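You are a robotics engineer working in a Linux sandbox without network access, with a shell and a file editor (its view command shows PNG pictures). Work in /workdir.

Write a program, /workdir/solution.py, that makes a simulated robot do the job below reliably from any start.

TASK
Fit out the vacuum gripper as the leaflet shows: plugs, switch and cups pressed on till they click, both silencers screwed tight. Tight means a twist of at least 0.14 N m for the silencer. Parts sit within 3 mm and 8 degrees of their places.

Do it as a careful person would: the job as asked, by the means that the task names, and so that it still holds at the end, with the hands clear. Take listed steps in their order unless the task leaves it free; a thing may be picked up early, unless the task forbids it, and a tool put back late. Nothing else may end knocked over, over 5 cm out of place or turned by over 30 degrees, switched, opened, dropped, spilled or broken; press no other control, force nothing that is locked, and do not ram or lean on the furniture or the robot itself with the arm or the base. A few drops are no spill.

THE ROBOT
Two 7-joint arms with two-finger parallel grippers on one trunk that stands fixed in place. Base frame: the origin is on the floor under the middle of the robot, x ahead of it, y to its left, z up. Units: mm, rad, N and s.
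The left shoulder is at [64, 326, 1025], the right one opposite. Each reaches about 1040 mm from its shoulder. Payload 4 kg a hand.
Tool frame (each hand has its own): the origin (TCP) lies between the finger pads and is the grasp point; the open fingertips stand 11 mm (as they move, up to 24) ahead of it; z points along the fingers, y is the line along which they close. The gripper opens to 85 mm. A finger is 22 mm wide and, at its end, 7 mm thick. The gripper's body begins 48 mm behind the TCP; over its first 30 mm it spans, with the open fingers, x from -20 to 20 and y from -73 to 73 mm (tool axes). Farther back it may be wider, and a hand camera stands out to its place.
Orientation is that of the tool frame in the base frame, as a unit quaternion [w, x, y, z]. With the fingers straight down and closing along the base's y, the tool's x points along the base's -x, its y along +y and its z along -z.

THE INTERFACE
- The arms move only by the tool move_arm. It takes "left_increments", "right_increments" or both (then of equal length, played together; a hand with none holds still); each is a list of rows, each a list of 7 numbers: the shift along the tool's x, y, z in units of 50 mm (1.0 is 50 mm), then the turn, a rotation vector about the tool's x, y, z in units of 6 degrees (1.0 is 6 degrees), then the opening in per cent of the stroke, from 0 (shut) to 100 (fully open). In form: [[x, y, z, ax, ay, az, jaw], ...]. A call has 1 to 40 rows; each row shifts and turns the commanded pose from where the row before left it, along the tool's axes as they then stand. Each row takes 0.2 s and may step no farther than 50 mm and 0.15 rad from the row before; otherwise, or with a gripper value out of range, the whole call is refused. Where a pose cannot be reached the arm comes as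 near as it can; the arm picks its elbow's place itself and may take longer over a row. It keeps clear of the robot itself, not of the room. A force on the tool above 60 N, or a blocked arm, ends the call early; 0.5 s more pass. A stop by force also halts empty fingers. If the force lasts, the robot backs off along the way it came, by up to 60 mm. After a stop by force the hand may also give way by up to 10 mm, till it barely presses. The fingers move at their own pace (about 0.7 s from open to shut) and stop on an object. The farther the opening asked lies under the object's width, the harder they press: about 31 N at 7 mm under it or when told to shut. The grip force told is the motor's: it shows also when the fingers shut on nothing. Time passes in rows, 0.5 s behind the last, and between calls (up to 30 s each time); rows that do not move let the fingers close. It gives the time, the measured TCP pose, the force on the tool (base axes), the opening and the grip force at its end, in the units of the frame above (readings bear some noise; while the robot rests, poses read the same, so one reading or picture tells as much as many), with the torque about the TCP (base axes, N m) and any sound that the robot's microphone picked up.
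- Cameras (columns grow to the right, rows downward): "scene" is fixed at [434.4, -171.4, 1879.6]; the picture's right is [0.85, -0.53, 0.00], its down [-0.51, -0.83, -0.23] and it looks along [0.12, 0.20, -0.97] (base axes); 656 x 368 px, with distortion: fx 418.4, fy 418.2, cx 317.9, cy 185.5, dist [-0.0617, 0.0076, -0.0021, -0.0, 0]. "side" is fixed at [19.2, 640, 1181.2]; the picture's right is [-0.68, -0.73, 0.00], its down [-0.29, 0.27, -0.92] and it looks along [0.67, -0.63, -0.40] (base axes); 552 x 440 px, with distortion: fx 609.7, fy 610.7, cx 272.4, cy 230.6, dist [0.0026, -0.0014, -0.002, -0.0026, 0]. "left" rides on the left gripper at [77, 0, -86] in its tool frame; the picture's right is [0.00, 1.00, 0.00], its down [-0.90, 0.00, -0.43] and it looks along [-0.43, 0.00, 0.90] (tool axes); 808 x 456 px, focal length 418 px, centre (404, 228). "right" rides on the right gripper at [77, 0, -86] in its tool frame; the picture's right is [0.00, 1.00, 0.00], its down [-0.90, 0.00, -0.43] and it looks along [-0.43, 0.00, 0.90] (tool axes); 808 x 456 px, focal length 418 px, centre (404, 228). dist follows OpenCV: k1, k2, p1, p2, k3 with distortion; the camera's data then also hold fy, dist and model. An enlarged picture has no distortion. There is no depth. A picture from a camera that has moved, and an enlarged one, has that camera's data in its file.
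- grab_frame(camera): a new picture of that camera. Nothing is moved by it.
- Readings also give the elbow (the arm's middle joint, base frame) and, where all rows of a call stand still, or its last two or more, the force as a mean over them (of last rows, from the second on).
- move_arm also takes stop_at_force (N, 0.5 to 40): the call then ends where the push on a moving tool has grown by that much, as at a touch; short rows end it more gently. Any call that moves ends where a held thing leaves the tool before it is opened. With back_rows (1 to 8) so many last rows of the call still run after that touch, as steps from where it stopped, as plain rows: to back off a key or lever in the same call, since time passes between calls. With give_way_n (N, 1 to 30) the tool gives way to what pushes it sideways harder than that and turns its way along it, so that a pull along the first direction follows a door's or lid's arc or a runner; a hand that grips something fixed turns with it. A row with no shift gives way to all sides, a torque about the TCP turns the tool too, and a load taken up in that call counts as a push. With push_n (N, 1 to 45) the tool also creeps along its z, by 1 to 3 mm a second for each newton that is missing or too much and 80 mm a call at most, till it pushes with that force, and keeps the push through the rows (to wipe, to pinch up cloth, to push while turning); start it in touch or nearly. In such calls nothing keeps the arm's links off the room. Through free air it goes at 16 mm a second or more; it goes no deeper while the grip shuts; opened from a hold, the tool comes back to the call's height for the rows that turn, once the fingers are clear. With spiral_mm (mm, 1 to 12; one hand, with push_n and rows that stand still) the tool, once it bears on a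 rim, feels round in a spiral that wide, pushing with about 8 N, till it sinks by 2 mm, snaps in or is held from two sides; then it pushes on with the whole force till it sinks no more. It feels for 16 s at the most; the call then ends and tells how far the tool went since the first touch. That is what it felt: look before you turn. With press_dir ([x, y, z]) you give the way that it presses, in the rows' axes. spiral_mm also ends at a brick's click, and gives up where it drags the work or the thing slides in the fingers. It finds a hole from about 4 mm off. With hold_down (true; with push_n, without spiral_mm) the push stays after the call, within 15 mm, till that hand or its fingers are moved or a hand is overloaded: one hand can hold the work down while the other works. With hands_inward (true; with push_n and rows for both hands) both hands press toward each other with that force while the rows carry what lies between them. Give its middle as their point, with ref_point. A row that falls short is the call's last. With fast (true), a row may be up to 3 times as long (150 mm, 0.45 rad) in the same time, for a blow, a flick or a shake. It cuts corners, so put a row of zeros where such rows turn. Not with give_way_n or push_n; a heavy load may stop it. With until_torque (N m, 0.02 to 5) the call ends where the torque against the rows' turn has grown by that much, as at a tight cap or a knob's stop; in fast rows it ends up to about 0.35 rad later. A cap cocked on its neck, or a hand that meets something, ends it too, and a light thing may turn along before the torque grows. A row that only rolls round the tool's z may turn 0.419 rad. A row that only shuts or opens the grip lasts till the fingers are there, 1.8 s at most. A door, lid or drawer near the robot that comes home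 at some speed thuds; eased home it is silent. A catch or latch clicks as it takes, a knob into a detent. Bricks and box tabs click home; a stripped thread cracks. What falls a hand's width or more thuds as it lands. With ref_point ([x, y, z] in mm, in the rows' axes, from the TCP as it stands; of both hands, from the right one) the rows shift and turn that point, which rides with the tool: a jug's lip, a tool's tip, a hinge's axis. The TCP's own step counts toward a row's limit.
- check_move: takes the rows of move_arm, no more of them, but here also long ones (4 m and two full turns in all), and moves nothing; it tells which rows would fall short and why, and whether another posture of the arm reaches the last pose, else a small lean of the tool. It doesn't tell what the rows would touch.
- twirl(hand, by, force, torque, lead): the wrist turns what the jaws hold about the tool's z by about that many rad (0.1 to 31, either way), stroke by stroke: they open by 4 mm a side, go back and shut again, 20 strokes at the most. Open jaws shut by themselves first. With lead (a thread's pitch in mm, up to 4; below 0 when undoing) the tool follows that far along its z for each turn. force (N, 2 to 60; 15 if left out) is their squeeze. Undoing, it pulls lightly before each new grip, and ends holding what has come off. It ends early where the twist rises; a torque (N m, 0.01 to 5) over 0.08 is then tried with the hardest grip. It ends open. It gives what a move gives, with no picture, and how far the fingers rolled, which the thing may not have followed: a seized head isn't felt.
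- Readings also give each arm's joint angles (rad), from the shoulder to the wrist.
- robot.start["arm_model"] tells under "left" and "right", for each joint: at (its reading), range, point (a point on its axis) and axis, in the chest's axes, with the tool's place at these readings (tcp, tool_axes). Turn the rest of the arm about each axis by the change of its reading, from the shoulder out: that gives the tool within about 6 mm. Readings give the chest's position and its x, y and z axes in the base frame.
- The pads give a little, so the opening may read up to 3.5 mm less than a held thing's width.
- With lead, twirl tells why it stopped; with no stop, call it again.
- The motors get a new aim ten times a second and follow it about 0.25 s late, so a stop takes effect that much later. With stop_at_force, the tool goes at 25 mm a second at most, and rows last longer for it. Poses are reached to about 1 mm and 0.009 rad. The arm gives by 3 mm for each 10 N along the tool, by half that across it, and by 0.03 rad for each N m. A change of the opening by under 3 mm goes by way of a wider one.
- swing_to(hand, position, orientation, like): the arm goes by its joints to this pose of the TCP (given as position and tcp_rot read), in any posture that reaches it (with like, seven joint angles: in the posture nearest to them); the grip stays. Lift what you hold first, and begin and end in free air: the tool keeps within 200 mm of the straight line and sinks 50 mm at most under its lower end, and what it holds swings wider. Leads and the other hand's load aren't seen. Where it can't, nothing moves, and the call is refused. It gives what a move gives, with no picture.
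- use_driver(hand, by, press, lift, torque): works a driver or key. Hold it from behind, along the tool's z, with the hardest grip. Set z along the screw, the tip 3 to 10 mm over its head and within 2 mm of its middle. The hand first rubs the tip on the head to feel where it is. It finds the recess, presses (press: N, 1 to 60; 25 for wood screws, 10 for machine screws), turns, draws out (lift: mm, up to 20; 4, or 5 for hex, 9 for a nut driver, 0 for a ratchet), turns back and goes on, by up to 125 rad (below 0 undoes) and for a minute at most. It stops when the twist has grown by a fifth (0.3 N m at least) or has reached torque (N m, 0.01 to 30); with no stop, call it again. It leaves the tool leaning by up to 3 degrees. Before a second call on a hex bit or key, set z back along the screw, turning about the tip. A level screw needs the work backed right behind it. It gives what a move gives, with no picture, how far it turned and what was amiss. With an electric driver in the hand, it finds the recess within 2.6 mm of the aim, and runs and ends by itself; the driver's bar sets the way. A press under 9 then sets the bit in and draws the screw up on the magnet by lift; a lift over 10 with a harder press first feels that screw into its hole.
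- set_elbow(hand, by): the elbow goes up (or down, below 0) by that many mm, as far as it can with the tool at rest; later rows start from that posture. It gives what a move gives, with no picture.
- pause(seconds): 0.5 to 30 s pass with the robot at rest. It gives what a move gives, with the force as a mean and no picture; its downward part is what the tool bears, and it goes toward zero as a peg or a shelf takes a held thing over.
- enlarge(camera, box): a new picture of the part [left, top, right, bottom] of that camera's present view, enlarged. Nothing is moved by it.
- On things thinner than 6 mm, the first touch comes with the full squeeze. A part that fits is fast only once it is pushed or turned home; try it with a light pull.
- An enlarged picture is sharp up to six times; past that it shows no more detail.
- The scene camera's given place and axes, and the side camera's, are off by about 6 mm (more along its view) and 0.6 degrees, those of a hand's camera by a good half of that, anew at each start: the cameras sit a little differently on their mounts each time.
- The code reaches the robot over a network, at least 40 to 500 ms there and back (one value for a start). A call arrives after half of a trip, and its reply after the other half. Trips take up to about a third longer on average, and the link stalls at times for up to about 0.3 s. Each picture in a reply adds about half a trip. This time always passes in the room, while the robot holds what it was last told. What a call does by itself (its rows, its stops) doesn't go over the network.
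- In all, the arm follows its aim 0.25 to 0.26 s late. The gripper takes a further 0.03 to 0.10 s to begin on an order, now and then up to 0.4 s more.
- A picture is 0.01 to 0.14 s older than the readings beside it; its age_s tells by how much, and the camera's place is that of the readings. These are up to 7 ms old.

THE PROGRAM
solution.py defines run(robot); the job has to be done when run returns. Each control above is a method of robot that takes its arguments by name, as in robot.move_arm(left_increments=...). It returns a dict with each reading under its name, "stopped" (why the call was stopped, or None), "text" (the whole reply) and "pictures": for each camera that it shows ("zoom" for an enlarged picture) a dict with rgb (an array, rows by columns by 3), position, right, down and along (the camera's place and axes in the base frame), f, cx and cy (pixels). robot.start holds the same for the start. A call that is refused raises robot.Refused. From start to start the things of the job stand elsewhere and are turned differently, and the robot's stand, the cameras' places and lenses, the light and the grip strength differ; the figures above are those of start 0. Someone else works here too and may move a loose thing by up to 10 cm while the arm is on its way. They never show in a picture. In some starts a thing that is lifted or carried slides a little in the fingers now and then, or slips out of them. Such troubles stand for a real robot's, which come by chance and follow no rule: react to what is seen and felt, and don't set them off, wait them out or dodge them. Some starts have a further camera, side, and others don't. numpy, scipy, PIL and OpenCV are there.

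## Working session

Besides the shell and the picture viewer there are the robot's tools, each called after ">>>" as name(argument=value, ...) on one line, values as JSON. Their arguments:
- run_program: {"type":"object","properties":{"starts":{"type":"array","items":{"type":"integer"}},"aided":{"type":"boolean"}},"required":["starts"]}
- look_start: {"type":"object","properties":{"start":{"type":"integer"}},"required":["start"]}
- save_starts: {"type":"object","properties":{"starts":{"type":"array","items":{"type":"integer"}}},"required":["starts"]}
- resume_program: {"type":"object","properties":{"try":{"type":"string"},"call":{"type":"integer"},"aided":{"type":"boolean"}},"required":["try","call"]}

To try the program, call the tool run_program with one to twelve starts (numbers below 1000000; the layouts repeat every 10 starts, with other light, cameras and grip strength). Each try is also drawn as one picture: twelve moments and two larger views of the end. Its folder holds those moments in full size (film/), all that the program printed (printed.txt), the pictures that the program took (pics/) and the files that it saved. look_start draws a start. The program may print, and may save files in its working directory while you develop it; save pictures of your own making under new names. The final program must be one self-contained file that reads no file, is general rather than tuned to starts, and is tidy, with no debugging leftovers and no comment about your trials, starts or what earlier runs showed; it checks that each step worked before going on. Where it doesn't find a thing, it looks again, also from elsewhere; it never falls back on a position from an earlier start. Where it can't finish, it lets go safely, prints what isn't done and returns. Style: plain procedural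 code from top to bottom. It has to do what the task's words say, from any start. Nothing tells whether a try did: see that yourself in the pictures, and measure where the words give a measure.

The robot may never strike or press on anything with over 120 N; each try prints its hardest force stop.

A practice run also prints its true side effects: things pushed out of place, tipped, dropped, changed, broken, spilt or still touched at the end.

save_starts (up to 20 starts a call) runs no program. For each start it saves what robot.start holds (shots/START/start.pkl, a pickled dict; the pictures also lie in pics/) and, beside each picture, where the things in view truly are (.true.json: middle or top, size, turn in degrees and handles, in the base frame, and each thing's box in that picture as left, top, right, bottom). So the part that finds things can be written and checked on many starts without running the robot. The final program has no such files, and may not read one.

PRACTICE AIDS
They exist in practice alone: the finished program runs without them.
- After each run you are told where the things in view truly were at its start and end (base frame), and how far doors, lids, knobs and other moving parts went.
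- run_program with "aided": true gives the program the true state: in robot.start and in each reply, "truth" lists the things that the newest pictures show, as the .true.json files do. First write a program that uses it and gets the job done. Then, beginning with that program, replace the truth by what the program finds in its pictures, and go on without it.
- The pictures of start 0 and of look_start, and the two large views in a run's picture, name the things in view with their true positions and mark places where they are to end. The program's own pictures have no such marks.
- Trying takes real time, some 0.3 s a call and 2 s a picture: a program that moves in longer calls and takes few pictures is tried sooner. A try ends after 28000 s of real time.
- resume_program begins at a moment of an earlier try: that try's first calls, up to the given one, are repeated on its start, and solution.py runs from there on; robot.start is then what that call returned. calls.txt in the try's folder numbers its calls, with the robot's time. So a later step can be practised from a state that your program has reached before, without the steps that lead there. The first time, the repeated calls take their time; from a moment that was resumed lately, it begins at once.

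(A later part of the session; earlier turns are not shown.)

```bash
cd /workdir && cat src/a_data.py src/b_geom.py src/c_robot.py
```

```text
"""Fit out the vacuum gripper as its leaflet shows.

Places are given in the cell frame. Its origin is the middle of the gripper body's top face,
x runs to the right along the body, y away from its lettered side and z up. The program finds
this frame in its pictures. Units: mm, rad, N.
"""
import itertools

import cv2
import numpy as np
from scipy.spatial.transform import Rotation

UP = np.array([0.0, 0.0, 1.0])
TABLE = -50.0
PLATE_HEIGHT = 790.0
TABLE_AREA = (-405, 620, -239, 330)

# The room's fixed furniture: x, y and z limits, and the radius of its upright edges.
FURNITURE = [
    (-405, 1200, -239, 470, -90, TABLE - 0.9, 0),
    (-1200, 1200, 460, 560, -90, 900, 0),
    (-1200, -438, -232, 470, 50, 103, 0),
    (-640, -482, -155, -30, 100, 185, 0),
    (-1000, -490, 130, 470, 100, 700, 0),
    (342, 850, -700, -115, 140, 180, 32),
]

# Round features of the body: x, y, radius, height, radius of the bore's mouth, colour.
BOSSES = [(x, y, 6, 42, 2.4, "steel") for x in (-100, 100) for y in (-52, 52)] + [
    (-104, 0, 10.5, 16, 0, "steel"), (104, 0, 10.5, 16, 0, "steel"),
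    (-45, 48, 11.5, 26, 0, "brass"), (15, 48, 11.5, 26, 0, "brass"),
    (50, -50, 10.5, 14, 0, "black"), (-45, -2, 10.5, 14, 0, "black"),
    (-23, -46, 9.5, 12, 0, "black"), (-1, -46, 9.5, 12, 0, "black"),
]

# The parts; heights count from a part's foot. grips: where the fingers can hold it (from and to which height, round which
# one, and how wide it is there); only the first serves to seat it. press: the most force for that. A turned part has
# sections (a colour and pairs of height and radius) and marks (colour, height and radius of a round spot on one of its ends).
PARTS = {
    "plug": dict(colour="red", grips=[(12, 30, 21, 15.8), (12, 30, 16, 15.8)], press=24, clicks=True, marks=[],
                 sections=[("red", (0, 4.3), (1, 5), (12, 5)), ("red", (12, 8), (29.3, 8), (30, 7.4))]),
    "switch": dict(colour="green", grips=[(12, 36, 27, 28), (12, 36, 19, 28)], press=30, clicks=True),
    "pin": dict(colour="steel", grips=[(14, 38, 29, 11.9), (0, 38, 15, 11.9)], press=8, clicks=False, marks=[("steel", 46, 1.7)],
                sections=[("steel", (0, 5.3), (0.8, 6), (38, 6)), ("steel", (38, 6), (46, 1.7))]),
    "cartridge": dict(colour="orange", grips=[(22, 46, 37, 14.1), (0, 46, 18, 14.1)], press=10, clicks=False, marks=[],
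                      sections=[("orange", (0, 6.3), (0.8, 7), (46, 7)), ("white", (46, 5), (52, 5))]),
    "silencer": dict(colour="black", grips=[(16, 44, 35, 28.9), (0, 44, 14, 28.9)], press=5, hover=34, clicks=False, marks=[],
                     sections=[("black", (0, 15), (12, 15)), ("white", (12, 14.2), (37.5, 14.2)),
                               ("black", (37.5, 14.3), (43, 14.3), (44, 13.4))]),
    "sleeve": dict(colour="black", grips=[(4, 30, 21, 21.6), (0, 30, 13, 21.6)], press=6, clicks=False,
                   marks=[("black", 30, 6.7), ("black", 0, 6.7)],
                   sections=[("black", (0, 10), (0.6, 10.5), (29.4, 10.5), (30, 10))]),
    "cup": dict(colour="blue", grips=[(20, 41, 32, 37.2), (0, 16, 4, 21.6)], press=30, clicks=True, marks=[("blue", 25, 2.9)],
                sections=[("brass", (0, 10.8), (16, 10.8)), ("blue", (16, 12.5), (20.5, 16.6), (25.5, 12.5)),
                          ("blue", (25.5, 12.5), (33.5, 19.6), (34, 19.6))]),
}

# Hues in degrees, with their spread, in the plane of log(red / green) and log(blue / green).
HUES = {"red": (0, 15), "orange": (-43, 12), "brass": (-68, 12), "green": (-155, 25), "blue": (130, 25)}

# The silencers' thread: its pitch and length. They are turned till the twist is TIGHT, or has long been FIRM (N m).
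PITCH, THREAD = 1.5, 4.5
TIGHT, FIRM = 0.32, 0.19

# Between places, all that the hand carries keeps above this height.
CRUISE = 85.0

# The merit from which a find counts as sure.
SURE = 0.57

# The leaflet's steps in order: the part, where its foot belongs, and the height at which it meets its seat.
STEPS = (
    [("plug", (50, -50, 2), 14), ("plug", (-45, -2, 2), 14), ("switch", (-12, -46, 1.5), 13.5)]
    + [("pin", (x, 0, 0), 16) for x in (-104, 104)]
    + [("cartridge", (x, 48, 0), 26) for x in (-45, 15)]
    + [("silencer", (x, 48, 18.5), 26) for x in (-45, 15)]
    + [("sleeve", (x, y, 0), 42) for y in (52, -52) for x in (-100, 100)]
    + [("cup", (x, y, 30), 42) for y in (52, -52) for x in (-100, 100)]
)

# Rounds of places for the hand camera, each with the point of the table that it looks at.
VIEWPOINTS = [
    [((-260, -170, 340), (-275, -100)), ((-240, 110, 340), (-250, 40)), ((20, 130, 340), (20, 50)),
     ((290, 110, 340), (330, 20)), ((260, -150, 340), (275, -90)), ((0, -190, 340), (0, -110))],
    [((170, -170, 220), (400, -150)), ((420, 40, 260), (440, -100)), ((400, 120, 300), (450, 150)), ((150, 130, 260), (150, 150)),
     ((-120, 130, 260), (-140, 150)), ((-290, -20, 270), (-330, 0)), ((-150, -150, 240), (-170, -140))],
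]

# The two loose storage plates: x, y and radius of their collars.
NESTS = {
    "left nest": [(-30, 29, 12), (-30, -21, 12), (30, 29, 11), (30, -21, 11)],
    "right nest": [(-30, 29, 10), (30, 29, 10), (-11, -21, 10), (11, -21, 8)],
}
NEST_TOP = TABLE + 6

# Where the leaflet and the plates are looked for: round which point, how far from it, and at which turns (degrees).
STANDS = {"leaflet": ((-30, 230), 150, range(-36, 37, 2)),
          "left nest": ((-235, -39), 110, range(-44, 45, 4)), "right nest": ((235, -39), 110, range(-44, 45, 4))}

# The arm: upper arm, forearm, wrist to TCP; and the hand camera in the tool frame.
UPPER_ARM, FOREARM, WRIST = 420.8, 314.4, 309.5
CAMERA_AT = np.array([77.0, 0.0, -86.0])
CAMERA_AXES = np.array([[0, 1, 0], [-0.9028, 0, -0.4301], [-0.4301, 0, 0.9028]]).T
HANDS = ("left", "right")

# What the program knows at run time.
STATE = {}


# ---------------------------------------------------------------- geometry

def rot(vector):
    return cv2.Rodrigues(np.asarray(vector, float))[0]


def rot_x(angle):
    return rot([angle, 0, 0])


def rot_y(angle):
    return rot([0, angle, 0])


def rot_z(angle):
    return rot([0, 0, angle])


def rotvec(R):
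    return Rotation.from_matrix(R).as_rotvec()


def unit(vector):
    return vector / max(np.linalg.norm(vector), 1e-9)


def tool_axes(yaw, lean):
    """Fingers down, camera side toward yaw, the fingers leaning toward the camera side."""
    return rot_z(yaw) @ np.diag([1.0, -1.0, -1.0]) @ rot_y(lean)


def lathe(profile, x=0.0, y=0.0):
    """Points of a turned shape, from (height, radius) pairs."""
    a = np.linspace(0, 2 * np.pi, 40, endpoint=False)
    return np.vstack([np.c_[x + r * np.cos(a), y + r * np.sin(a), np.full(40, z)] for z, r in profile])


def corners(x0, x1, y0, y1, z0, z1):
    return np.array(list(itertools.product((x0, x1), (y0, y1), (z0, z1))), float)


def piece(points, colour, order_at=None):
    """A convex piece of a shape. Pieces hide each other by the distance of order_at."""
    return dict(points=points, colour=colour, order_at=points.mean(0) if order_at is None else np.array(order_at))


def block(x0, x1, y0, y1, z0, z1, radius=0.0):
    """A solid for clearance checks. Its rows: the middle, three of axes, half sizes, the radius of its upright edges."""
    low, high = np.array([x0, y0, z0], float), np.array([x1, y1, z1], float)
    return np.vstack([(low + high) / 2, np.eye(3), (high - low) / 2 - [radius, radius, 0], np.full(3, radius)])


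def column(x, y, radius, z0, z1):
    return block(x - radius, x + radius, y - radius, y + radius, z0, z1, radius)


def placed(solids, p, R):
    return [np.vstack([p + R @ solid[0], R @ solid[1:4], solid[4:]]) for solid in solids]


def distances(points, solids):
    """From each solid to each point; below 0 the point lies inside."""
    d = np.abs((points - solids[:, :1]) @ solids[:, 1:4]) - solids[:, 4:5]
    x, y, z = d[..., 0], d[..., 1], d[..., 2]
    across = np.sqrt(np.maximum(x, 0) ** 2 + np.maximum(y, 0) ** 2) + np.minimum(np.maximum(x, y), 0) - solids[:, 5, :1]
    return np.sqrt(np.maximum(across, 0) ** 2 + np.maximum(z, 0) ** 2) + np.minimum(np.maximum(across, z), 0)


def gap(balls, solids):
    """Least distance between balls (rows of x, y, z, radius) and solids; below 0 they overlap."""
    return float((distances(balls[:, :3], np.asarray(solids)) - balls[:, 3]).min()) if len(solids) and len(balls) else 99.0


def body_model():
    shape = [piece(corners(-124, 124, -74, 74, -0.1, 0), "steel", (0, 0, -900))]
    solids = [block(-124, 124, -74, 74, -21, 0), block(-100, 100, -60, 60, TABLE, -20)]
    for x, y, r, h, bore, colour in BOSSES:
        chamfer = 1.5 if bore else 0.5
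        shape.append(piece(lathe([(0, r), (h - chamfer, r), (h, r - chamfer)], x, y), colour))
        if bore:
            shape.append(piece(lathe([(h, bore)], x, y), "black"))
        solids.append(column(x, y, r, 0, h))
    return dict(shape=shape, solids=solids)


def nest_model(collars):
    shape, solids = [piece(corners(-57, 57, -54.5, 54.5, 5.9, 6), "steel", (0, 0, -900))], [block(-57, 57, -54.5, 54.5, 0, 6)]
    for x, y, r in collars:
        shape += [piece(lathe([(6, r), (18, r)], x, y), "steel"), piece(lathe([(18, r - 4.5)], x, y), "steel")]
        solids.append(column(x, y, r, 6, 18))
    return dict(shape=shape, solids=solids)


def leaflet_model():
    """An A3 board that leans back on a base plate; its origin is the middle of its front edge."""
    foot, lean = np.array([0, 0, 4.0]), rot_x(-np.pi / 6)
    return dict(shape=[piece(corners(-210, 210, 0, 0.1, 0, 297) @ lean.T + foot, "white")],
                solids=placed([block(-212, 212, -2, 8, -4, 300)], foot, lean) + [block(-212, 212, 0, 160, 0, 6)])


def turned_model(sections, marks):
    shape, solids = [], []
    for colour, *profile in sections:
        low, high = profile[0][0], profile[-1][0]
        shape.append(piece(lathe(profile), colour, (0, 0, (low + high) / 2)))
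        solids.append(column(0, 0, max(r for _, r in profile), low, high))
    for colour, z, r in marks:
        shape.append(piece(lathe([(z, r)]), colour, (0, 0, high + 1 if z else -1)))
    return dict(shape=shape, solids=solids)


def switch_model():
    """A box with rounded edges, a thick and a thin stem below, and a display with lettering on top."""
    rounding = np.array([1.5 * unit(np.array(d, float)) for d in itertools.product((-1, 0, 1), repeat=3)])
    box = (corners(-19.5, 19.5, -12.5, 12.5, 13.5, 34.5)[:, None] + rounding).reshape(-1, 3)
    shape = [piece(box, "green", (0, 0, 18)), piece(corners(-15, 15, -8.5, 8.5, 36, 36), "black", (0, 0, 54)),
             piece(corners(-4.3, 12.2, -3.3, 3.3, 36, 36), "letters", (0, 0, 54.1)),
             piece(lathe([(0, 4.3), (0.7, 5), (12, 5)], -11), "brass", (-0.1, 0, 6)),
             piece(lathe([(0, 2), (0.7, 2.6), (12, 2.6)], 11), "steel", (0.1, 0, 6))]
    return dict(shape=shape, solids=[block(-21, 21, -14, 14, 12, 36), column(-11, 0, 5, 0, 12), column(11, 0, 2.6, 0, 12)])


def all_models():
    models = {name: nest_model(collars) for name, collars in NESTS.items()}
    models.update(body=body_model(), leaflet=leaflet_model())
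    for kind, part in PARTS.items():
        models[kind] = switch_model() if kind == "switch" else turned_model(part["sections"], part["marks"])
    for model in models.values():
        model["points"] = np.vstack([part["points"] for part in model["shape"]])
        model["middle"] = (model["points"].min(0) + model["points"].max(0)) / 2
    return models


MODELS = all_models()


# ---------------------------------------------------------------- the hand's shape

def fingertip(opening):
    """How far the fingertips stand ahead of the TCP."""
    return -33 + np.sqrt(57.5 ** 2 - (opening / 2 - 5.5) ** 2)


def finger_pieces(opening):
    """Convex pieces of both fingers with their links, in the tool frame."""
    pad, tip = opening / 2, fingertip(opening)
    y, z = pad + 7.7, tip - 44.5
    pieces = [
        corners(-11, 11, pad, pad + 7.7, tip - 38, tip),
        np.vstack([corners(-7.5, 7.5, pad + 2, pad + 11, tip - 20, tip - 2),
                   corners(-13.5, 13.5, pad + 1, pad + 15, z - 5, z + 9)]),
        corners(-13.5, 13.5, pad + 1, y + 25, z - 13, z + 6),
        np.vstack([corners(-20, 20, y - 7, y + 7, z - 7, z + 7), corners(-20, 20, 6, 20, -85, -70)]),
        np.vstack([corners(-13.5, 13.5, y + 11, y + 25, z - 13, z + 1),
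                   corners(-13.5, 13.5, 50, 63 + 0.13 * opening, -92, -66)]),
    ]
    return pieces + [points * [1, -1, 1] for points in pieces]


def hand_balls(opening):
    """The hand up to the wrist as balls in the tool frame; all but the fingers with some margin."""
    pad, tip = opening / 2, fingertip(opening)
    y, z = pad + 7.7, tip - 44.5
    balls = [(x, pad + d, tip - k, 0) for x in (-11, -5.5, 0, 5.5, 11) for d in (0, 7.7) for k in (0, 6, 13, 21, 29, 37)]
    balls += [(x, pad + 8 + 0.1 * k, tip - k, 4) for x in (-4, 4) for k in range(6, 38, 6)]
    balls += [(x, y + d, z - 0.3 * d, 8.5) for x in (-7, 7) for d in (0, 9, 18)]
    for t in np.linspace(0, 1, 5):
        balls += [(x, y + t * (13 - y), z + t * (-77 - z), 8.5) for x in (-13, 13)]
        balls += [(x, (1 - t) * (y + 18) + t * (57 + 0.13 * opening), z - 6 + t * (-77 - z), 9) for x in (-7, 7)]
    balls += [(x, -y, z, r) for x, y, z, r in balls]
    balls += [(x, y, -60, 15) for x in (-5, 5) for y in (-12, 0, 12)]
    balls += [(0, y, -85, 25) for y in (-40, -20, 0, 20, 40)]
    balls += [(-42, y, z, 16) for y in (-8, 8) for z in (-86, -100, -112)]
    balls += [(x, y, z, 20) for x, z in ((78, -89), (85, -101), (58, -112)) for y in (-10, 10)]
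    balls += [(60, y, -145, 30) for y in (-28, 0, 28)]
    balls += [(0, 0, z, 53) for z in range(-125, -290, -30)] + [(0, 0, -WRIST, 72)]
    return np.array(balls, float)


def moved_balls(balls, p, R):
    return np.c_[balls[:, :3] @ R.T + p, balls[:, 3]]


# ---------------------------------------------------------------- readings and moves

def call(control, **arguments):
    reply = getattr(STATE["robot"], control)(**arguments)
    STATE["readings"].update(reply)
    if reply.get("heard"):
        STATE["sounds"].append(str(reply["heard"]))
    return reply


def reading(hand, name):
    return STATE["readings"][hand + "_" + name]


def tool_pose(hand):
    """The measured TCP and tool axes in the cell frame."""
    origin, axes = STATE["frame"][hand]
    w, x, y, z = reading(hand, "tcp_rot")
    return axes.T @ (reading(hand, "position") - origin), axes.T @ Rotation.from_quat([x, y, z, w]).as_matrix()


def row(hand, shift=(0, 0, 0), turn=(0, 0, 0)):
    jaw = float(np.clip(STATE["jaw"][hand] / 0.85, 0, 100))
    return [float(s) / 50 for s in shift] + [float(np.degrees(t)) / 6 for t in turn] + [jaw]


def play(hand, rows, **options):
    """Play rows. True if the hand got through them all."""
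    for first in range(0, len(rows), 40):
        reply = call("move_arm", **{hand + "_increments": rows[first:first + 40]}, **options)
        if reply["stopped"] or any("out of reach" in key for key in reply):
            STATE["aim"][hand] = tool_pose(hand)
            return False
    return True


def rows_to(hand, p, R, step=30.0):
    """The rows for a straight line from the hand's aim to a new one, in whole tenths of a millimetre."""
    start, start_axes = at, axes = STATE["aim"][hand]
    whole_turn, rows = rotvec(start_axes.T @ R), []
    count = int(max(1, np.ceil(np.linalg.norm(p - start) / step), np.ceil(np.linalg.norm(whole_turn) / 0.14)))
    for share in np.arange(1, count + 1) / count:
        shift = np.round((start + share * (p - start) - at) @ axes, 1)
        turn = np.round(rotvec(axes.T @ start_axes @ rot(share * whole_turn)), 3)
        rows.append(row(hand, shift, turn))
        at, axes = at + axes @ shift, axes @ rot(turn)
    STATE["aim"][hand] = (at, axes)
    return rows


def move(hand, p, R=None, step=30.0, **options):
    """Move in a straight line. True if nothing stopped the hand."""
    return play(hand, rows_to(hand, p, STATE["aim"][hand][1] if R is None else R, step) + [row(hand)], **options)


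def nudge(hand, shift, **options):
    return move(hand, STATE["aim"][hand][0] + shift, **options)


def follow(hand, poses, **options):
    return all(move(hand, p, R, **options) for p, R in poses)


def settle(hand, p, R, within=0.4):
    """Correct the aim till the measured pose is the wanted one."""
    for share in (0.8, 0.6, 0.5):
        (at, axes), (aim, aim_axes) = tool_pose(hand), STATE["aim"][hand]
        miss = p - at
        if np.linalg.norm(miss * [1, 1, 0.4]) < within and np.linalg.norm(rotvec(R @ axes.T)) < 0.012:
            break
        move(hand, aim + share * miss, rot(share * rotvec(R @ axes.T)) @ aim_axes, step=12)
    STATE["aim"][hand] = (np.array(p, float), R)


def force(hand):
    """The force on the tool in the cell frame."""
    return STATE["frame"][hand][1].T @ reading(hand, "ft_force")


def holding(hand):
    return STATE["held"] is not None and abs(reading(hand, "opening") - STATE["held"]["width"]) < 6


def set_jaw(hand, opening):
    STATE["jaw"][hand] = opening
    play(hand, [row(hand)])
    return reading(hand, "opening")


def swing(hand, p, R):
    """Go to a pose by the joints, elbow up; where the robot refuses that, by rows along the same way. True if it got there."""
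    origin, axes = STATE["frame"][hand]
    x, y, z, w = Rotation.from_matrix(axes @ R).as_quat()
    side = 1 if hand == "right" else -1
    q = joints(hand, p, R)
    like = [side * q[0], q[1], 0, q[2], -side * q[3], q[4], -side * q[5]]
    try:
        reply = call("swing_to", hand=hand, position=(origin + axes @ p).tolist(),
                     orientation=[float(w), float(x), float(y), float(z)], like=[float(a) for a in like])
        through = not reply["stopped"]
    except STATE["robot"].Refused:
        start = joints(hand, *tool_pose(hand))
        stops = [arm_places(hand, start + t * (q - start))[1:] for t in np.linspace(0, 1, 2 + int(np.abs(q - start).max() / 0.12))]
        through = play(hand, [line for stop in stops[1:-1] + [(p, R)] for line in rows_to(hand, *stop, 35)] + [row(hand)])
    arrived = through and np.linalg.norm(tool_pose(hand)[0] - p) < 6
    STATE["aim"][hand] = (np.array(p, float), R) if arrived else tool_pose(hand)
    return arrived


# ---------------------------------------------------------------- reach and clearance

def shoulder(hand):
    return np.array([60.0, 330.0 if hand == "left" else -330.0, 1025.0])


def shoulder_in_cell(hand):
    origin, axes = STATE["frame"][hand]
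    return axes.T @ (shoulder(hand) - origin)


def joints(hand, p, R):
    """Angles of the elbow-up posture: bearing, shoulder, elbow and the wrist's three."""
    origin, axes = STATE["frame"][hand]
    wrist = origin + axes @ (p - WRIST * R[:, 2]) - shoulder(hand)
    span = np.linalg.norm(wrist)
    elbow = np.arccos(np.clip((span ** 2 - UPPER_ARM ** 2 - FOREARM ** 2) / (2 * UPPER_ARM * FOREARM), -1, 1))
    bearing = np.arctan2(wrist[1], wrist[0])
    lift = np.arccos(wrist[2] / span) - np.arctan2(FOREARM * np.sin(elbow), UPPER_ARM + FOREARM * np.cos(elbow))
    M = (rot_z(bearing) @ rot_y(lift + elbow)).T @ axes @ R
    sign = 1 if M[0, 2] >= 0 else -1
    return np.array([bearing, lift, elbow, np.arctan2(sign * M[1, 2], sign * M[0, 2]),
                     sign * np.arccos(np.clip(M[2, 2], -1, 1)), np.arctan2(-sign * M[2, 1], sign * M[2, 0])])


def arm_places(hand, q):
    """The elbow, the TCP and the tool axes at these angles, in the cell frame."""
    origin, axes = STATE["frame"][hand]
    upper = axes.T @ rot_z(q[0]) @ rot_y(q[1])
    fore = upper @ rot_y(q[2])
    R = fore @ rot_z(q[3]) @ rot_y(q[4]) @ rot_z(q[5] + np.pi)
    elbow = shoulder_in_cell(hand) + UPPER_ARM * upper[:, 2]
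    return elbow, elbow + FOREARM * fore[:, 2] + WRIST * R[:, 2], R


def strain(hand, p, R):
    """How awkward a pose is for the arm; infinite where it is out of reach. Plans keep a margin that a loaded hand may use."""
    q, margin = joints(hand, p, R), 0 if STATE["held"] else 0.07
    if not (0.16 + 2 * margin < q[2] < 2.37 - margin and (np.abs(q[[0, 4, 5]]) < np.array([2.67, 1.99, 2.92]) - margin).all()):
        return np.inf
    stretched = 4 * max(0, 0.6 - q[2])
    cramped = 4 * max(0, 0.15 - q[1]) + 4 * max(0, 0.3 - abs(q[4]))
    return stretched + cramped + 0.25 * abs(q[5]) + 0.3 * abs(q[3])


def least_room():
    """The least room for the hand. Plans keep a margin, since a part never sits in the fingers quite as planned.

    The allowance is for a part that can't be had otherwise: the hand is a little slimmer than its model, and feels its way.
    """
    return 0.5 if STATE["held"] else 1.4 - STATE["allowance"]


def clearance(hand, p, R, balls, solids):
    """Least distance of the hand (balls in the tool frame) and the forearm from the solids, as far as it matters."""
    elbow = arm_places(hand, joints(hand, p, R))[0]
    wrist = p - WRIST * R[:, 2]
    balls = np.vstack([moved_balls(balls, p, R), [(*(wrist + t * (elbow - wrist)), 70) for t in (0.25, 0.5, 0.75, 1)]])
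    front = np.linalg.norm(balls[:, :3] - p, axis=1) < 45
    away = distances(p[None], solids)[:, 0]
    return min(gap(balls[front], solids[away < 75]), gap(balls[~front], solids[(away < 150) | (solids[:, 4].max(1) > 70)]))


def solids_of(things):
    return [solid for thing in things for solid in placed(MODELS[thing["kind"]]["solids"], thing["p"], thing["R"])]


def obstacles(*without):
    others = [thing for thing in STATE["things"] if not any(thing is other for other in (*without, STATE["held"]))]
    return np.array([block(*limits) for limits in FURNITURE] + MODELS["body"]["solids"] + solids_of(others))


def load_balls(kind, hold, spare=0.0):
    """A held part as balls in the tool frame."""
    points = MODELS[kind]["points"][::5] @ hold[1].T + hold[0]
    return np.c_[points, np.full(len(points), spare)]


def travel(hand, p, R):
    """Swing to a pose, by way of higher stops where the direct way is not clear."""
    other, held = HANDS[hand == "left"], STATE["held"]
    if np.linalg.norm(arm_places(hand, joints(hand, p, R))[1] - p) > 1 or STATE["busy"] == other and not park(other):
        return False
    STATE["busy"] = hand
    balls, solids = hand_balls(reading(hand, "opening")), obstacles()
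    if held:
        balls = np.vstack([balls, load_balls(held["kind"], held["hold"])])

    def room(q):
        return clearance(hand, *arm_places(hand, q)[1:], balls, solids)

    for _ in range(2):
        start, goal = joints(hand, *tool_pose(hand)), joints(hand, p, R)
        wanted = min(20, 0.8 * room(start), 0.8 * room(goal))
        if np.abs(goal - start).max() < 0.12:
            return move(hand, p, R)
        routes = []
        for first, second in ((0, 0), (0.15, 0), (0, 0.15), (0.15, 0.15), (0.3, 0.3), (0.5, 0.5)):
            stops = [q - [0, a, 0, 0, 0, 0] for q, a in ((start, first), (goal, second)) if a] + [goal]
            least = min(room(a + t * (b - a)) for a, b in zip([start] + stops, stops) for t in np.linspace(0, 1, 17))
            routes.append((min(least, wanted), stops))
            if least >= wanted:
                break
        least, stops = max(routes, key=lambda route: route[0])
        if least > min(wanted, 3) - 1e-6 and all(swing(hand, *arm_places(hand, q)[1:]) for q in stops):
            return True
        if held and not holding(hand):
            return False
        swing(hand, *arm_places(hand, joints(hand, *tool_pose(hand)) - [0, 0.2, 0, 0, 0, 0])[1:])
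    return False


def rest_pose(hand):
    """High up near the shoulder, turned a little away from the other arm."""
    origin, axes = STATE["frame"][hand]
    bearing = 0.45 if hand == "left" else -0.45
    p = shoulder(hand) + rot_z(bearing) @ [400, 0, 110]
    return axes.T @ (p - origin), axes.T @ tool_axes(bearing, 0.1)


def park(hand):
    STATE["busy"] = None
    parked = travel(hand, *rest_pose(hand))
    STATE["busy"] = None
    return parked
```

```bash
cd /workdir && cat src/d_vision.py src/e_find.py
```

```text
# ---------------------------------------------------------------- pictures

def make_view(picture, hand=None):
    """A picture with its camera's place. soft holds its blurred square root, in steps of 1 / 4000."""
    rgb, f = picture["rgb"], picture["f"]
    centre = np.array([picture["cx"], picture["cy"]]) - 0.5
    if picture.get("dist") is not None:
        K = np.array([[f, 0, centre[0]], [0, f, centre[1]], [0, 0, 1]])
        rgb = cv2.undistort(rgb, K * [[1], [1], [1]] + np.diag([0, picture["fy"] - f, 0]), np.array(picture["dist"]), None, K)
    u, _, vt = np.linalg.svd(np.stack([picture["right"], picture["down"], picture["along"]], 1))
    view = dict(hand=hand, given=(np.array(picture["position"], float), u @ vt), f=f, centre=centre, fields={},
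                soft=cv2.GaussianBlur((4000 * np.sqrt(rgb.astype(np.float32))).astype(np.uint16), (0, 0), 0.8),
                cover=np.full(rgb.shape[:2], -999, np.int16))
    view["c"], view["C"] = view["given"]
    if hand:
        place_camera(view, STATE["frame"][hand], STATE["mount"][hand])
        p, R = tool_pose(hand)
        for points in finger_pieces(reading(hand, "opening")):
            paint(view, view["cover"], points @ R.T + p, 999)
        view["cover"] = cv2.dilate(view["cover"], np.ones((5, 5)))
    return view


def place_camera(view, frame, mount):
    """Set the camera's place c and axes C in the cell frame, allowing for how it sits on its mount."""
    (origin, axes), (position, given) = frame, view["given"]
    view["c"] = axes.T @ (position + given @ mount[:3] - origin)
    view["C"] = axes.T @ given @ rot(mount[3:] / 1000)


def project(view, points):
    d = (points - view["c"]).reshape(-1, 3) @ view["C"]
    return (d[:, :2] * (view["f"] / np.maximum(d[:, 2:], 1)) + view["centre"]).reshape(points.shape[:-1] + (2,))


def on_plane(view, pixels, z):
    rays = np.c_[(pixels - view["centre"]) / view["f"], np.ones(len(pixels))] @ view["C"].T
    return view["c"] + rays * (z - view["c"][2]) / np.minimum(rays[:, 2:], -1e-3)


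def paint(view, image, points, value):
    points = points[(points - view["c"]) @ view["C"][:, 2] > 3]
    if len(points) > 2:
        cv2.fillConvexPoly(image, cv2.convexHull(np.clip(project(view, points), -2e4, 2e4).round().astype(np.int32)), value)


def behind(view, solids):
    """The view, knowing that these solids hide what lies below them. Its cover holds their heights."""
    slabs = []
    for solid in solids:
        middle, axes, half, radius = solid[0], solid[1:4], solid[4], solid[5, 0]
        rim = (corners(-half[0], half[0], -half[1], half[1], 0, 0)[::2, None] + lathe([(0, radius)])[::5]).reshape(-1, 3)
        levels = np.linspace(-half[2], half[2], int(min(2 + half[2] / 4, 25)))
        slabs += [np.vstack([rim + low * UP, rim + high * UP]) @ axes.T + middle for low, high in zip(levels, levels[1:])]
    cover = np.full_like(view["cover"], -999)
    for points in sorted(slabs, key=lambda points: points[:, 2].max()):
        paint(view, cover, points, round(points[:, 2].max()))
    return dict(view, cover=np.maximum(view["cover"], cv2.dilate(cover, np.ones((5, 5)))))


def shrunk(view, times):
    """The view with fewer pixels, for rough searches."""
    def smaller(image, way):
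        return cv2.resize(image, None, fx=1 / times, fy=1 / times, interpolation=way)

    return dict(view, f=view["f"] / times, centre=(view["centre"] + 0.5) / times - 0.5, fields={},
                soft=cv2.GaussianBlur(smaller(view["soft"], cv2.INTER_AREA), (0, 0), 0.6),
                cover=smaller(view["cover"], cv2.INTER_NEAREST))


def look_up(image, pixels, outside=0.0):
    """The image's values at an array of places."""
    flat = pixels.reshape(-1, pixels.shape[-2], 2).astype(np.float32)
    values = cv2.remap(image, flat, None, cv2.INTER_LINEAR, borderMode=cv2.BORDER_CONSTANT, borderValue=(outside,) * 4)
    return values.reshape(pixels.shape[:-1] + image.shape[2:])


def take_view(hand, target=None, width=0):
    """A picture from the hand; with a target, enlarged to about that width (mm) round it."""
    if target is None:
        call("pause", seconds=0.5)
        return make_view(call("grab_frame", camera=hand)["pictures"][hand], hand)
    p, R = tool_pose(hand)
    d = (target - p - R @ CAMERA_AT) @ R @ CAMERA_AXES
    size = np.array([808, 456])
    half = size / 2 * np.clip(418 * width / d[2] / 456, 1 / 3, 1)
    middle = np.clip(d[:2] / d[2] * 418 + size / 2, half, size - half)
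    box = [int(round(b)) for b in (*(middle - half), *(middle + half))]
    return make_view(call("enlarge", camera=hand, box=box)["pictures"]["zoom"], hand)


def draw_shape(view, shape, p, R):
    """The shape's pieces as they cover each other in this view.

    Gives an image of piece numbers (-1 where there is none), its top left corner in the view,
    and the pieces from back to front, each with the points and pixels of its rim.
    """
    c = R.T @ (view["c"] - p)
    rims = []
    for index in np.argsort([-np.linalg.norm(part["order_at"] - c) for part in shape]):
        points = shape[index]["points"]
        pixels = np.clip(project(view, points @ R.T + p), -2e4, 2e4)
        hull = cv2.convexHull(pixels.astype(np.float32), returnPoints=False)[:, 0]
        rims.append((index, points[hull], pixels[hull]))
    every, size = np.vstack([rim[2] for rim in rims]), np.array(view["cover"].shape[::-1])
    low, high = np.clip(every.min(0) - 4, 0, size - 1).astype(int), np.clip(every.max(0) + 5, 1, size).astype(int)
    layers = np.full((high - low)[::-1], -1, np.int16)
    for index, _, pixels in rims:
        cv2.fillConvexPoly(layers, np.round((pixels - low) * 16).astype(np.int32), int(index), shift=4)
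    return layers, low, rims


def whole_outline(view, shape, p, R, spacing=4.0):
    """Points of the shape that would show as edges in this view, and their normals in the picture."""
    layers, low, rims = draw_shape(view, shape, p, R)
    rank_of, found = np.full(len(shape) + 1, -1), []
    for rank, (index, points, pixels) in enumerate(rims):
        rank_of[index] = rank
        if shape[index]["colour"] == "letters":
            continue
        sides = pixels - np.roll(pixels, 1, 0)
        lengths = np.linalg.norm(sides, axis=1) + 1e-9
        ends = np.cumsum(lengths)
        marks = np.arange(spacing / 2, ends[-1], max(spacing, ends[-1] / 300))
        k = np.searchsorted(ends, marks)
        back = ((ends[k] - marks) / lengths[k])[:, None]
        found.append((points[k] * (1 - back) + points[k - 1] * back, sides[k, ::-1] * [1, -1] / lengths[k, None], np.full(len(k), rank)))
    points, normals, ranks = (np.concatenate(values) for values in zip(*found))
    pixels = project(view, points @ R.T + p) - low
    outer, inner = (np.clip(np.round(pixels + s * normals).astype(int), 0, np.array(layers.shape[::-1]) - 1) for s in (2, -2))
    shown = (rank_of[layers[outer[:, 1], outer[:, 0]]] < ranks) & (rank_of[layers[inner[:, 1], inner[:, 0]]] <= ranks)
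    return points[shown], normals[shown]


def outline(view, shape, p, R):
    """The part of the outline that is in sight."""
    points, normals = whole_outline(view, shape, p, R)
    seen = in_sight(view, points @ R.T + p) if len(points) else []
    return points[seen], normals[seen]


def in_sight(view, points):
    """Which points lie in the picture, with nothing known in front of them."""
    pixels = project(view, points)
    return look_up(view["cover"], pixels, 999.0) < points[..., 2] + 1


def nearest_edges(view, pixels, normals, reach):
    """How far along each normal the best edge lies (pixels), and its strength."""
    steps = np.arange(-reach - 1, reach + 1.01, 0.5)
    line = cv2.remap(view["soft"], (pixels[:, None] + normals[:, None] * steps[:, None]).astype(np.float32), None,
                     cv2.INTER_LINEAR, borderMode=cv2.BORDER_REPLICATE) / 4000
    slope, steps = np.linalg.norm(line[:, 2:] - line[:, :-2], axis=2), steps[1:-1]
    peaks = np.zeros_like(slope)
    peaks[:, 1:-1] = slope[:, 1:-1] * (slope[:, 1:-1] >= np.maximum(slope[:, 2:], slope[:, :-2]))
    k = np.clip((np.sqrt(peaks) * np.exp(-0.5 * (steps / reach) ** 2)).argmax(1), 1, len(steps) - 2)
    i = np.arange(len(k))
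    before, top, after = slope[i, k - 1], slope[i, k], slope[i, k + 1]
    return steps[k] + 0.5 * np.clip(0.5 * (before - after) / np.minimum(before - 2 * top + after, -1e-6), -0.5, 0.5), peaks[i, k]


def fit_edges(shape, views, arrange, spread, reaches, x=None):
    """Fit a shape's outline to the edges in the views.

    arrange(x) gives the shape's pose for the unknowns x, and may move the cameras;
    spread is how far each unknown is expected to lie from 0. Gives x and the share of edges met.
    """
    spread = np.array(spread, float)
    x, met = np.zeros(len(spread)) if x is None else x, 0.0
    for reach in reaches:
        p, R = arrange(x)
        matches, trust, total = [], [], 0
        for view in views:
            points, normals = outline(view, shape, p, R)
            if len(points) > 5:
                pixels = project(view, points @ R.T + p)
                offset, strength = nearest_edges(view, pixels, normals, reach)
                good = strength > 0.12
                total += len(points)
                matches.append((view, points[good], normals[good], ((pixels * normals).sum(1) + offset)[good]))
                trust.append(np.full(good.sum(), 4 * min(1, 40 / len(points))))
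        if not matches:
            break

        def misses(x):
            p, R = arrange(x)
            return np.concatenate([(project(view, points @ R.T + p) * normals).sum(1) - edge
                                   for view, points, normals, edge in matches])

        miss = misses(x)
        slopes = np.array([misses(x + step) - miss for step in np.diag(spread) / 100]) * 100
        change = np.zeros(len(x))
        for _ in range(6):
            weighted = slopes * np.concatenate(trust) / (1 + ((miss + change @ slopes) / max(0.6, reach / 4)) ** 2)
            change = -np.linalg.solve(weighted @ slopes.T + np.eye(len(x)), weighted @ miss + x / spread)
        x = x + change * spread
        met = (np.abs(miss + change @ slopes) < 1.0).sum() / total
    arrange(x)
    return x, met


def packed(values):
    """Values from -1 to 1 as bytes, to save memory."""
    return np.round((values + 1) * 127).astype(np.uint8)


def unpacked(values):
    return values / np.float32(127) - 1


def edge_field(view):
    """Per pixel: the edge's direction as a doubled angle, scaled by how clear the edge is."""
    fields = view["fields"]
    if "edges" not in fields:
        gx, gy = (cv2.Sobel(view["soft"], cv2.CV_32F, *order, scale=0.125 / 4000) for order in ((1, 0), (0, 1)))
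        xx, yy, xy = (gx * gx).sum(2), (gy * gy).sum(2), (gx * gy).sum(2)
        field = np.dstack([xx - yy, 2 * xy]) * (np.tanh(np.sqrt(xx + yy) / 0.2) / (xx + yy + 1e-6))[..., None]
        fields["edges"] = packed(cv2.GaussianBlur(field, (0, 0), 0.7))
    return fields["edges"]


def ramp(values, zero, one):
    return np.clip((values - zero) / (one - zero), 0, 1)


def brightness(view):
    return (view["soft"] / np.float32(4000)) ** 2


def colour_field(view, colour):
    """Per pixel: how well it agrees with a colour, from 0 to 1."""
    fields = view["fields"]
    if colour not in fields:
        logs = np.log(brightness(view) + 8)
        red, blue, light = logs[..., 0] - logs[..., 1], logs[..., 2] - logs[..., 1], logs.mean(2)
        hue, vivid = np.degrees(np.arctan2(blue, red)), np.hypot(red, blue)
        dark = ramp(light - (np.percentile(light, 65) + 5.0) / 2, -0.45, -0.9)
        for name, (middle, spread) in HUES.items():
            fields[name] = packed(ramp(vivid, 0.18, 0.32) * ramp(np.abs((hue - middle + 180) % 360 - 180), spread + 10, spread))
        fields["black"] = packed(dark * ramp(vivid, 0.45, 0.3))
        fields["white"] = packed((1 - dark) * ramp(vivid, 0.35, 0.22))
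        fields["steel"] = packed(ramp(light, 3.6, 4.1) * ramp(vivid, 0.4, 0.28))
        fields["letters"] = packed(1 - dark)
    return fields[colour]


def sweep(view, field, points, shifts):
    """A field's values at the points, for each shift of them, and which are in sight."""
    a, b = ((points - view["c"]) @ view["C"]).astype(np.float32), (shifts @ view["C"]).astype(np.float32)
    scale = np.float32(view["f"]) / np.maximum(a[:, 2, None] + b[:, 2], 1)
    x, y = ((a[:, k, None] + b[:, k]) * scale + np.float32(view["centre"][k]) for k in (0, 1))
    cover = cv2.remap(view["cover"], x, y, cv2.INTER_NEAREST, borderMode=cv2.BORDER_CONSTANT, borderValue=999)
    return unpacked(cv2.remap(field, x, y, cv2.INTER_LINEAR)), cover < points[:, 2, None] + shifts[:, 2] + 1


def edge_scores(view, shape, p, R, shifts):
    """For each shift of the shape: how well edges follow its outline, and the share of it in sight."""
    points, normals = whole_outline(view, shape, p, R)
    if not len(points):
        return np.zeros(len(shifts)), np.zeros(len(shifts))
    return edges_along(view, points @ R.T + p, normals, shifts)


def edges_along(view, points, normals, shifts):
    """For each shift of these points: how well edges with these normals pass through them, and the share of them in sight."""
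    some = np.linspace(0, len(points) - 1, min(len(points), 90)).astype(int)
    edges, seen = sweep(view, edge_field(view), points[some], shifts)
    nx, ny = normals[some].T.astype(np.float32)
    along = (nx * nx - ny * ny) @ (edges[..., 0] * seen) + (2 * nx * ny) @ (edges[..., 1] * seen)
    return along / np.maximum(seen.sum(0), 1), seen.mean(0)


def colour_scores(view, shape, p, R, shifts):
    """For each shift of the shape: how well the picture agrees with its colours."""
    layers, low, _ = draw_shape(view, shape, p, R)
    agree, total = np.zeros(len(shifts)), np.full(len(shifts), 1e-6)
    for index, part in enumerate(shape):
        pixels = np.argwhere(layers == index)[:, ::-1] + low
        if len(pixels):
            points = on_plane(view, pixels[::1 + len(pixels) // 23], (R @ part["points"].mean(0) + p)[2])
            values, seen = sweep(view, colour_field(view, part["colour"]), points, shifts)
            agree += np.sqrt(len(pixels)) * (values * seen).mean(0)
            total += np.sqrt(len(pixels)) * seen.mean(0)
    return agree / total


def scores(kind, views, p, R, shifts=np.zeros((1, 3))):
    """How well a thing at this pose, for each shift, explains the views; and how many views' worth of it they show."""
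    shape, total, sight = MODELS[kind]["shape"], np.zeros(len(shifts)), np.zeros(len(shifts))
    for view in views:
        edges, seen = edge_scores(view, shape, p, R, shifts)
        if seen.any():
            total += seen * edges * (colour_scores(view, shape, p, R, shifts) if kind in PARTS else 1)
            sight += seen
    return total / np.maximum(sight, 0.5), sight


def square_grid(half, step):
    line = np.arange(-half, half + 1e-6, step)
    return np.array([(x, y, 0.0) for x in line for y in line])


# ---------------------------------------------------------------- finding the body

def spot_body(view):
    """Rough place and turn of the body in a view given in the base frame, from its brass and black bosses."""
    scale = view["f"] / (view["c"][2] - PLATE_HEIGHT)
    logs = np.log(cv2.GaussianBlur(brightness(view), (0, 0), 4 * scale) + 8)
    yellow = (logs[..., 0] + logs[..., 1]) / 2 - logs[..., 2] - np.abs(logs[..., 0] - logs[..., 1] - 0.15) / 2
    light = logs.mean(2)
    relief = yellow - cv2.GaussianBlur(yellow, (0, 0), 15 * scale)
    size = 2 * int(10 * scale) + 1
    rows, columns = np.nonzero((relief == cv2.dilate(relief, np.ones((size, size)))) & (relief > 0.05))
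    order = np.argsort(-relief[rows, columns])[:40]
    brass, black = (np.array([(x, y, 0.67 * h) for x, y, _, h, _, c in BOSSES if c == colour]) for colour in ("brass", "black"))
    bare = np.array([(x, y, 0) for x, y in ((-75, 20), (-72, -25), (-15, 20), (-5, -10), (25, -15), (24, -48),
                                            (60, 10), (60, 45), (-55, -50), (-15, 52))])
    turns = np.array([rot_z(a) for a in np.radians(np.arange(0, 360, 2))])
    best = (0.0, None, None)
    for seed in on_plane(view, np.c_[columns[order], rows[order]], PLATE_HEIGHT + brass[0, 2]):
        for at in seed + square_grid(4, 4):
            on_brass, on_black, on_bare = (project(view, (points - brass[0]) @ turns.transpose(0, 2, 1) + at)
                                           for points in (brass, black, bare))
            bare_yellow, bare_light = look_up(yellow, on_bare, np.nan), look_up(light, on_bare, np.nan)
            yellower = np.minimum(look_up(yellow, on_brass, np.nan) - np.median(bare_yellow, 1)[:, None], 0.5)
            darker = np.minimum(np.median(bare_light, 1)[:, None] - look_up(light, on_black, np.nan), 0.8)
            score = np.nan_to_num(2 * yellower.min(1) + darker.mean(1) + darker.min(1) - 4 * bare_yellow.std(1) - bare_light.std(1))
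            k = score.argmax()
            if score[k] > best[0]:
                best = (score[k], at - turns[k] @ brass[0], turns[k])
    return best


def set_frame(hand, origin, axes):
    STATE["frame"][hand] = (origin, axes)
    STATE["aim"][hand] = tool_pose(hand)


def body_guesses():
    """Rough frames of the body: from the scene camera, then from the hands as they turn round."""
    yield spot_body(make_view(STATE["robot"].start["pictures"]["scene"]))
    yield spot_body(make_view(call("grab_frame", camera="scene")["pictures"]["scene"]))
    for bearing, hand in itertools.product((0, 0.6, -0.6, 1.2), HANDS):
        bearing *= 1 if hand == "left" else -1
        set_frame(hand, np.zeros(3), np.eye(3))
        if swing(hand, shoulder(hand) + rot_z(bearing) @ [560, 0, 140], tool_axes(bearing, 0.55)):
            view = take_view(hand)
            swing(hand, *rest_pose(hand))
            yield spot_body(view)


def aim_camera(hands, target, eye, heading=None):
    """Bring a hand camera near to eye, looking at target. Gives the hand, or None.

    heading is the wanted turn of the picture about the line of sight, from the arm's easiest.
    """
    solids, balls, options = obstacles(), hand_balls(85), []
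    for hand in hands:
        outward = unit((target - shoulder_in_cell(hand)) * [1, 1, 0])
        for back, roll in itertools.product(range(-120, 281, 40), np.radians(np.arange(-120, 121, 15))):
            at = eye - back * outward
            along = unit(target - at)
            right = unit(np.cross(along, rot_z(roll) @ outward))
            R = np.stack([right, np.cross(along, right), along], 1) @ CAMERA_AXES.T
            p = at - R @ CAMERA_AT
            cost = strain(hand, p, R) + abs(back) / 40 + (hand != STATE["busy"]) * 1.5
            cost += 3 * abs(right[1]) if heading is None else 2 * abs(roll - heading)
            options.append((cost, hand, p, R))
    tries = 0
    for cost, hand, p, R in sorted(options, key=lambda option: option[0]):
        if np.isinf(cost) or tries == 3:
            break
        if clearance(hand, p, R, balls, solids) > 25:
            tries += 1
            if travel(hand, p, R):
                return hand
    return None


def fit_frame(hand, views, reaches):
    """Fit the body's frame, and how the camera sits on this hand, to that hand's views. True if they agree."""
    origin, axes = STATE["frame"][hand]

    def frame(x):
        return np.r_[origin[:2] + x[:2], PLATE_HEIGHT + x[2]], axes @ rot_z(x[3] / 1000)

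    def arrange(x):
        for view in views:
            place_camera(view, frame(x), x[4:])
        return np.zeros(3), np.eye(3)

    x = np.r_[0, 0, origin[2] - PLATE_HEIGHT, 0, STATE["mount"][hand]]
    x, met = fit_edges(MODELS["body"]["shape"], views, arrange, [5, 5, 0.7, 20, 3, 3, 3, 5, 5, 5], reaches, x)
    if met > 0.5:
        STATE["mount"][hand] = x[4:]
        set_frame(hand, *frame(x))
    for view in views:
        place_camera(view, STATE["frame"][hand], STATE["mount"][hand])
    return met > 0.5


def calibrate(hand):
    """Look at the body from several sides, and fit this hand's frame to it. Gives the views."""
    views = []
    for heading, eye in ((0, (0, -30, 270)), (0.8, (150, -60, 230)), (-0.8, (-150, -60, 230)), (-1.5, (0, -90, 200))):
        if not aim_camera([hand], np.zeros(3), np.array(eye, float), heading):
            continue
        views.append(take_view(hand))
        if len(views) == 1:
            (origin, axes), shifts = STATE["frame"][hand], square_grid(30, 1.5)
            trials = [(edge_scores(views[0], MODELS["body"]["shape"], np.zeros(3), R, shifts)[0], R) for R in map(rot_z, np.radians(np.arange(-6, 7)))]
            score, R = max(trials, key=lambda trial: trial[0].max())
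            set_frame(hand, origin + axes @ shifts[score.argmax()], axes @ R)
        if not fit_frame(hand, views, (6, 4, 3, 2) if len(views) == 1 else (14, 10, 7, 5, 3, 2, 2)):
            return []
    return views if len(views) > 1 else []


def find_body():
    """Settle the cell frame for each hand that can work there. Gives the views taken."""
    for score, origin, axes in body_guesses():
        if score < 1.2:
            continue
        views, STATE["hands"] = [], []
        for hand in HANDS:
            set_frame(hand, origin, axes)
        for hand in sorted(HANDS, key=lambda hand: np.linalg.norm(shoulder_in_cell(hand))):
            if STATE["hands"]:
                if np.linalg.norm(shoulder_in_cell(hand)) > 940:
                    break
                set_frame(hand, *STATE["frame"][STATE["hands"][0]])
            taken = calibrate(hand) or calibrate(hand)
            if not taken:
                break
            views += taken
            STATE["hands"].append(hand)
        if views:
            return views
        if STATE["busy"]:
            park(STATE["busy"])
    return []
```

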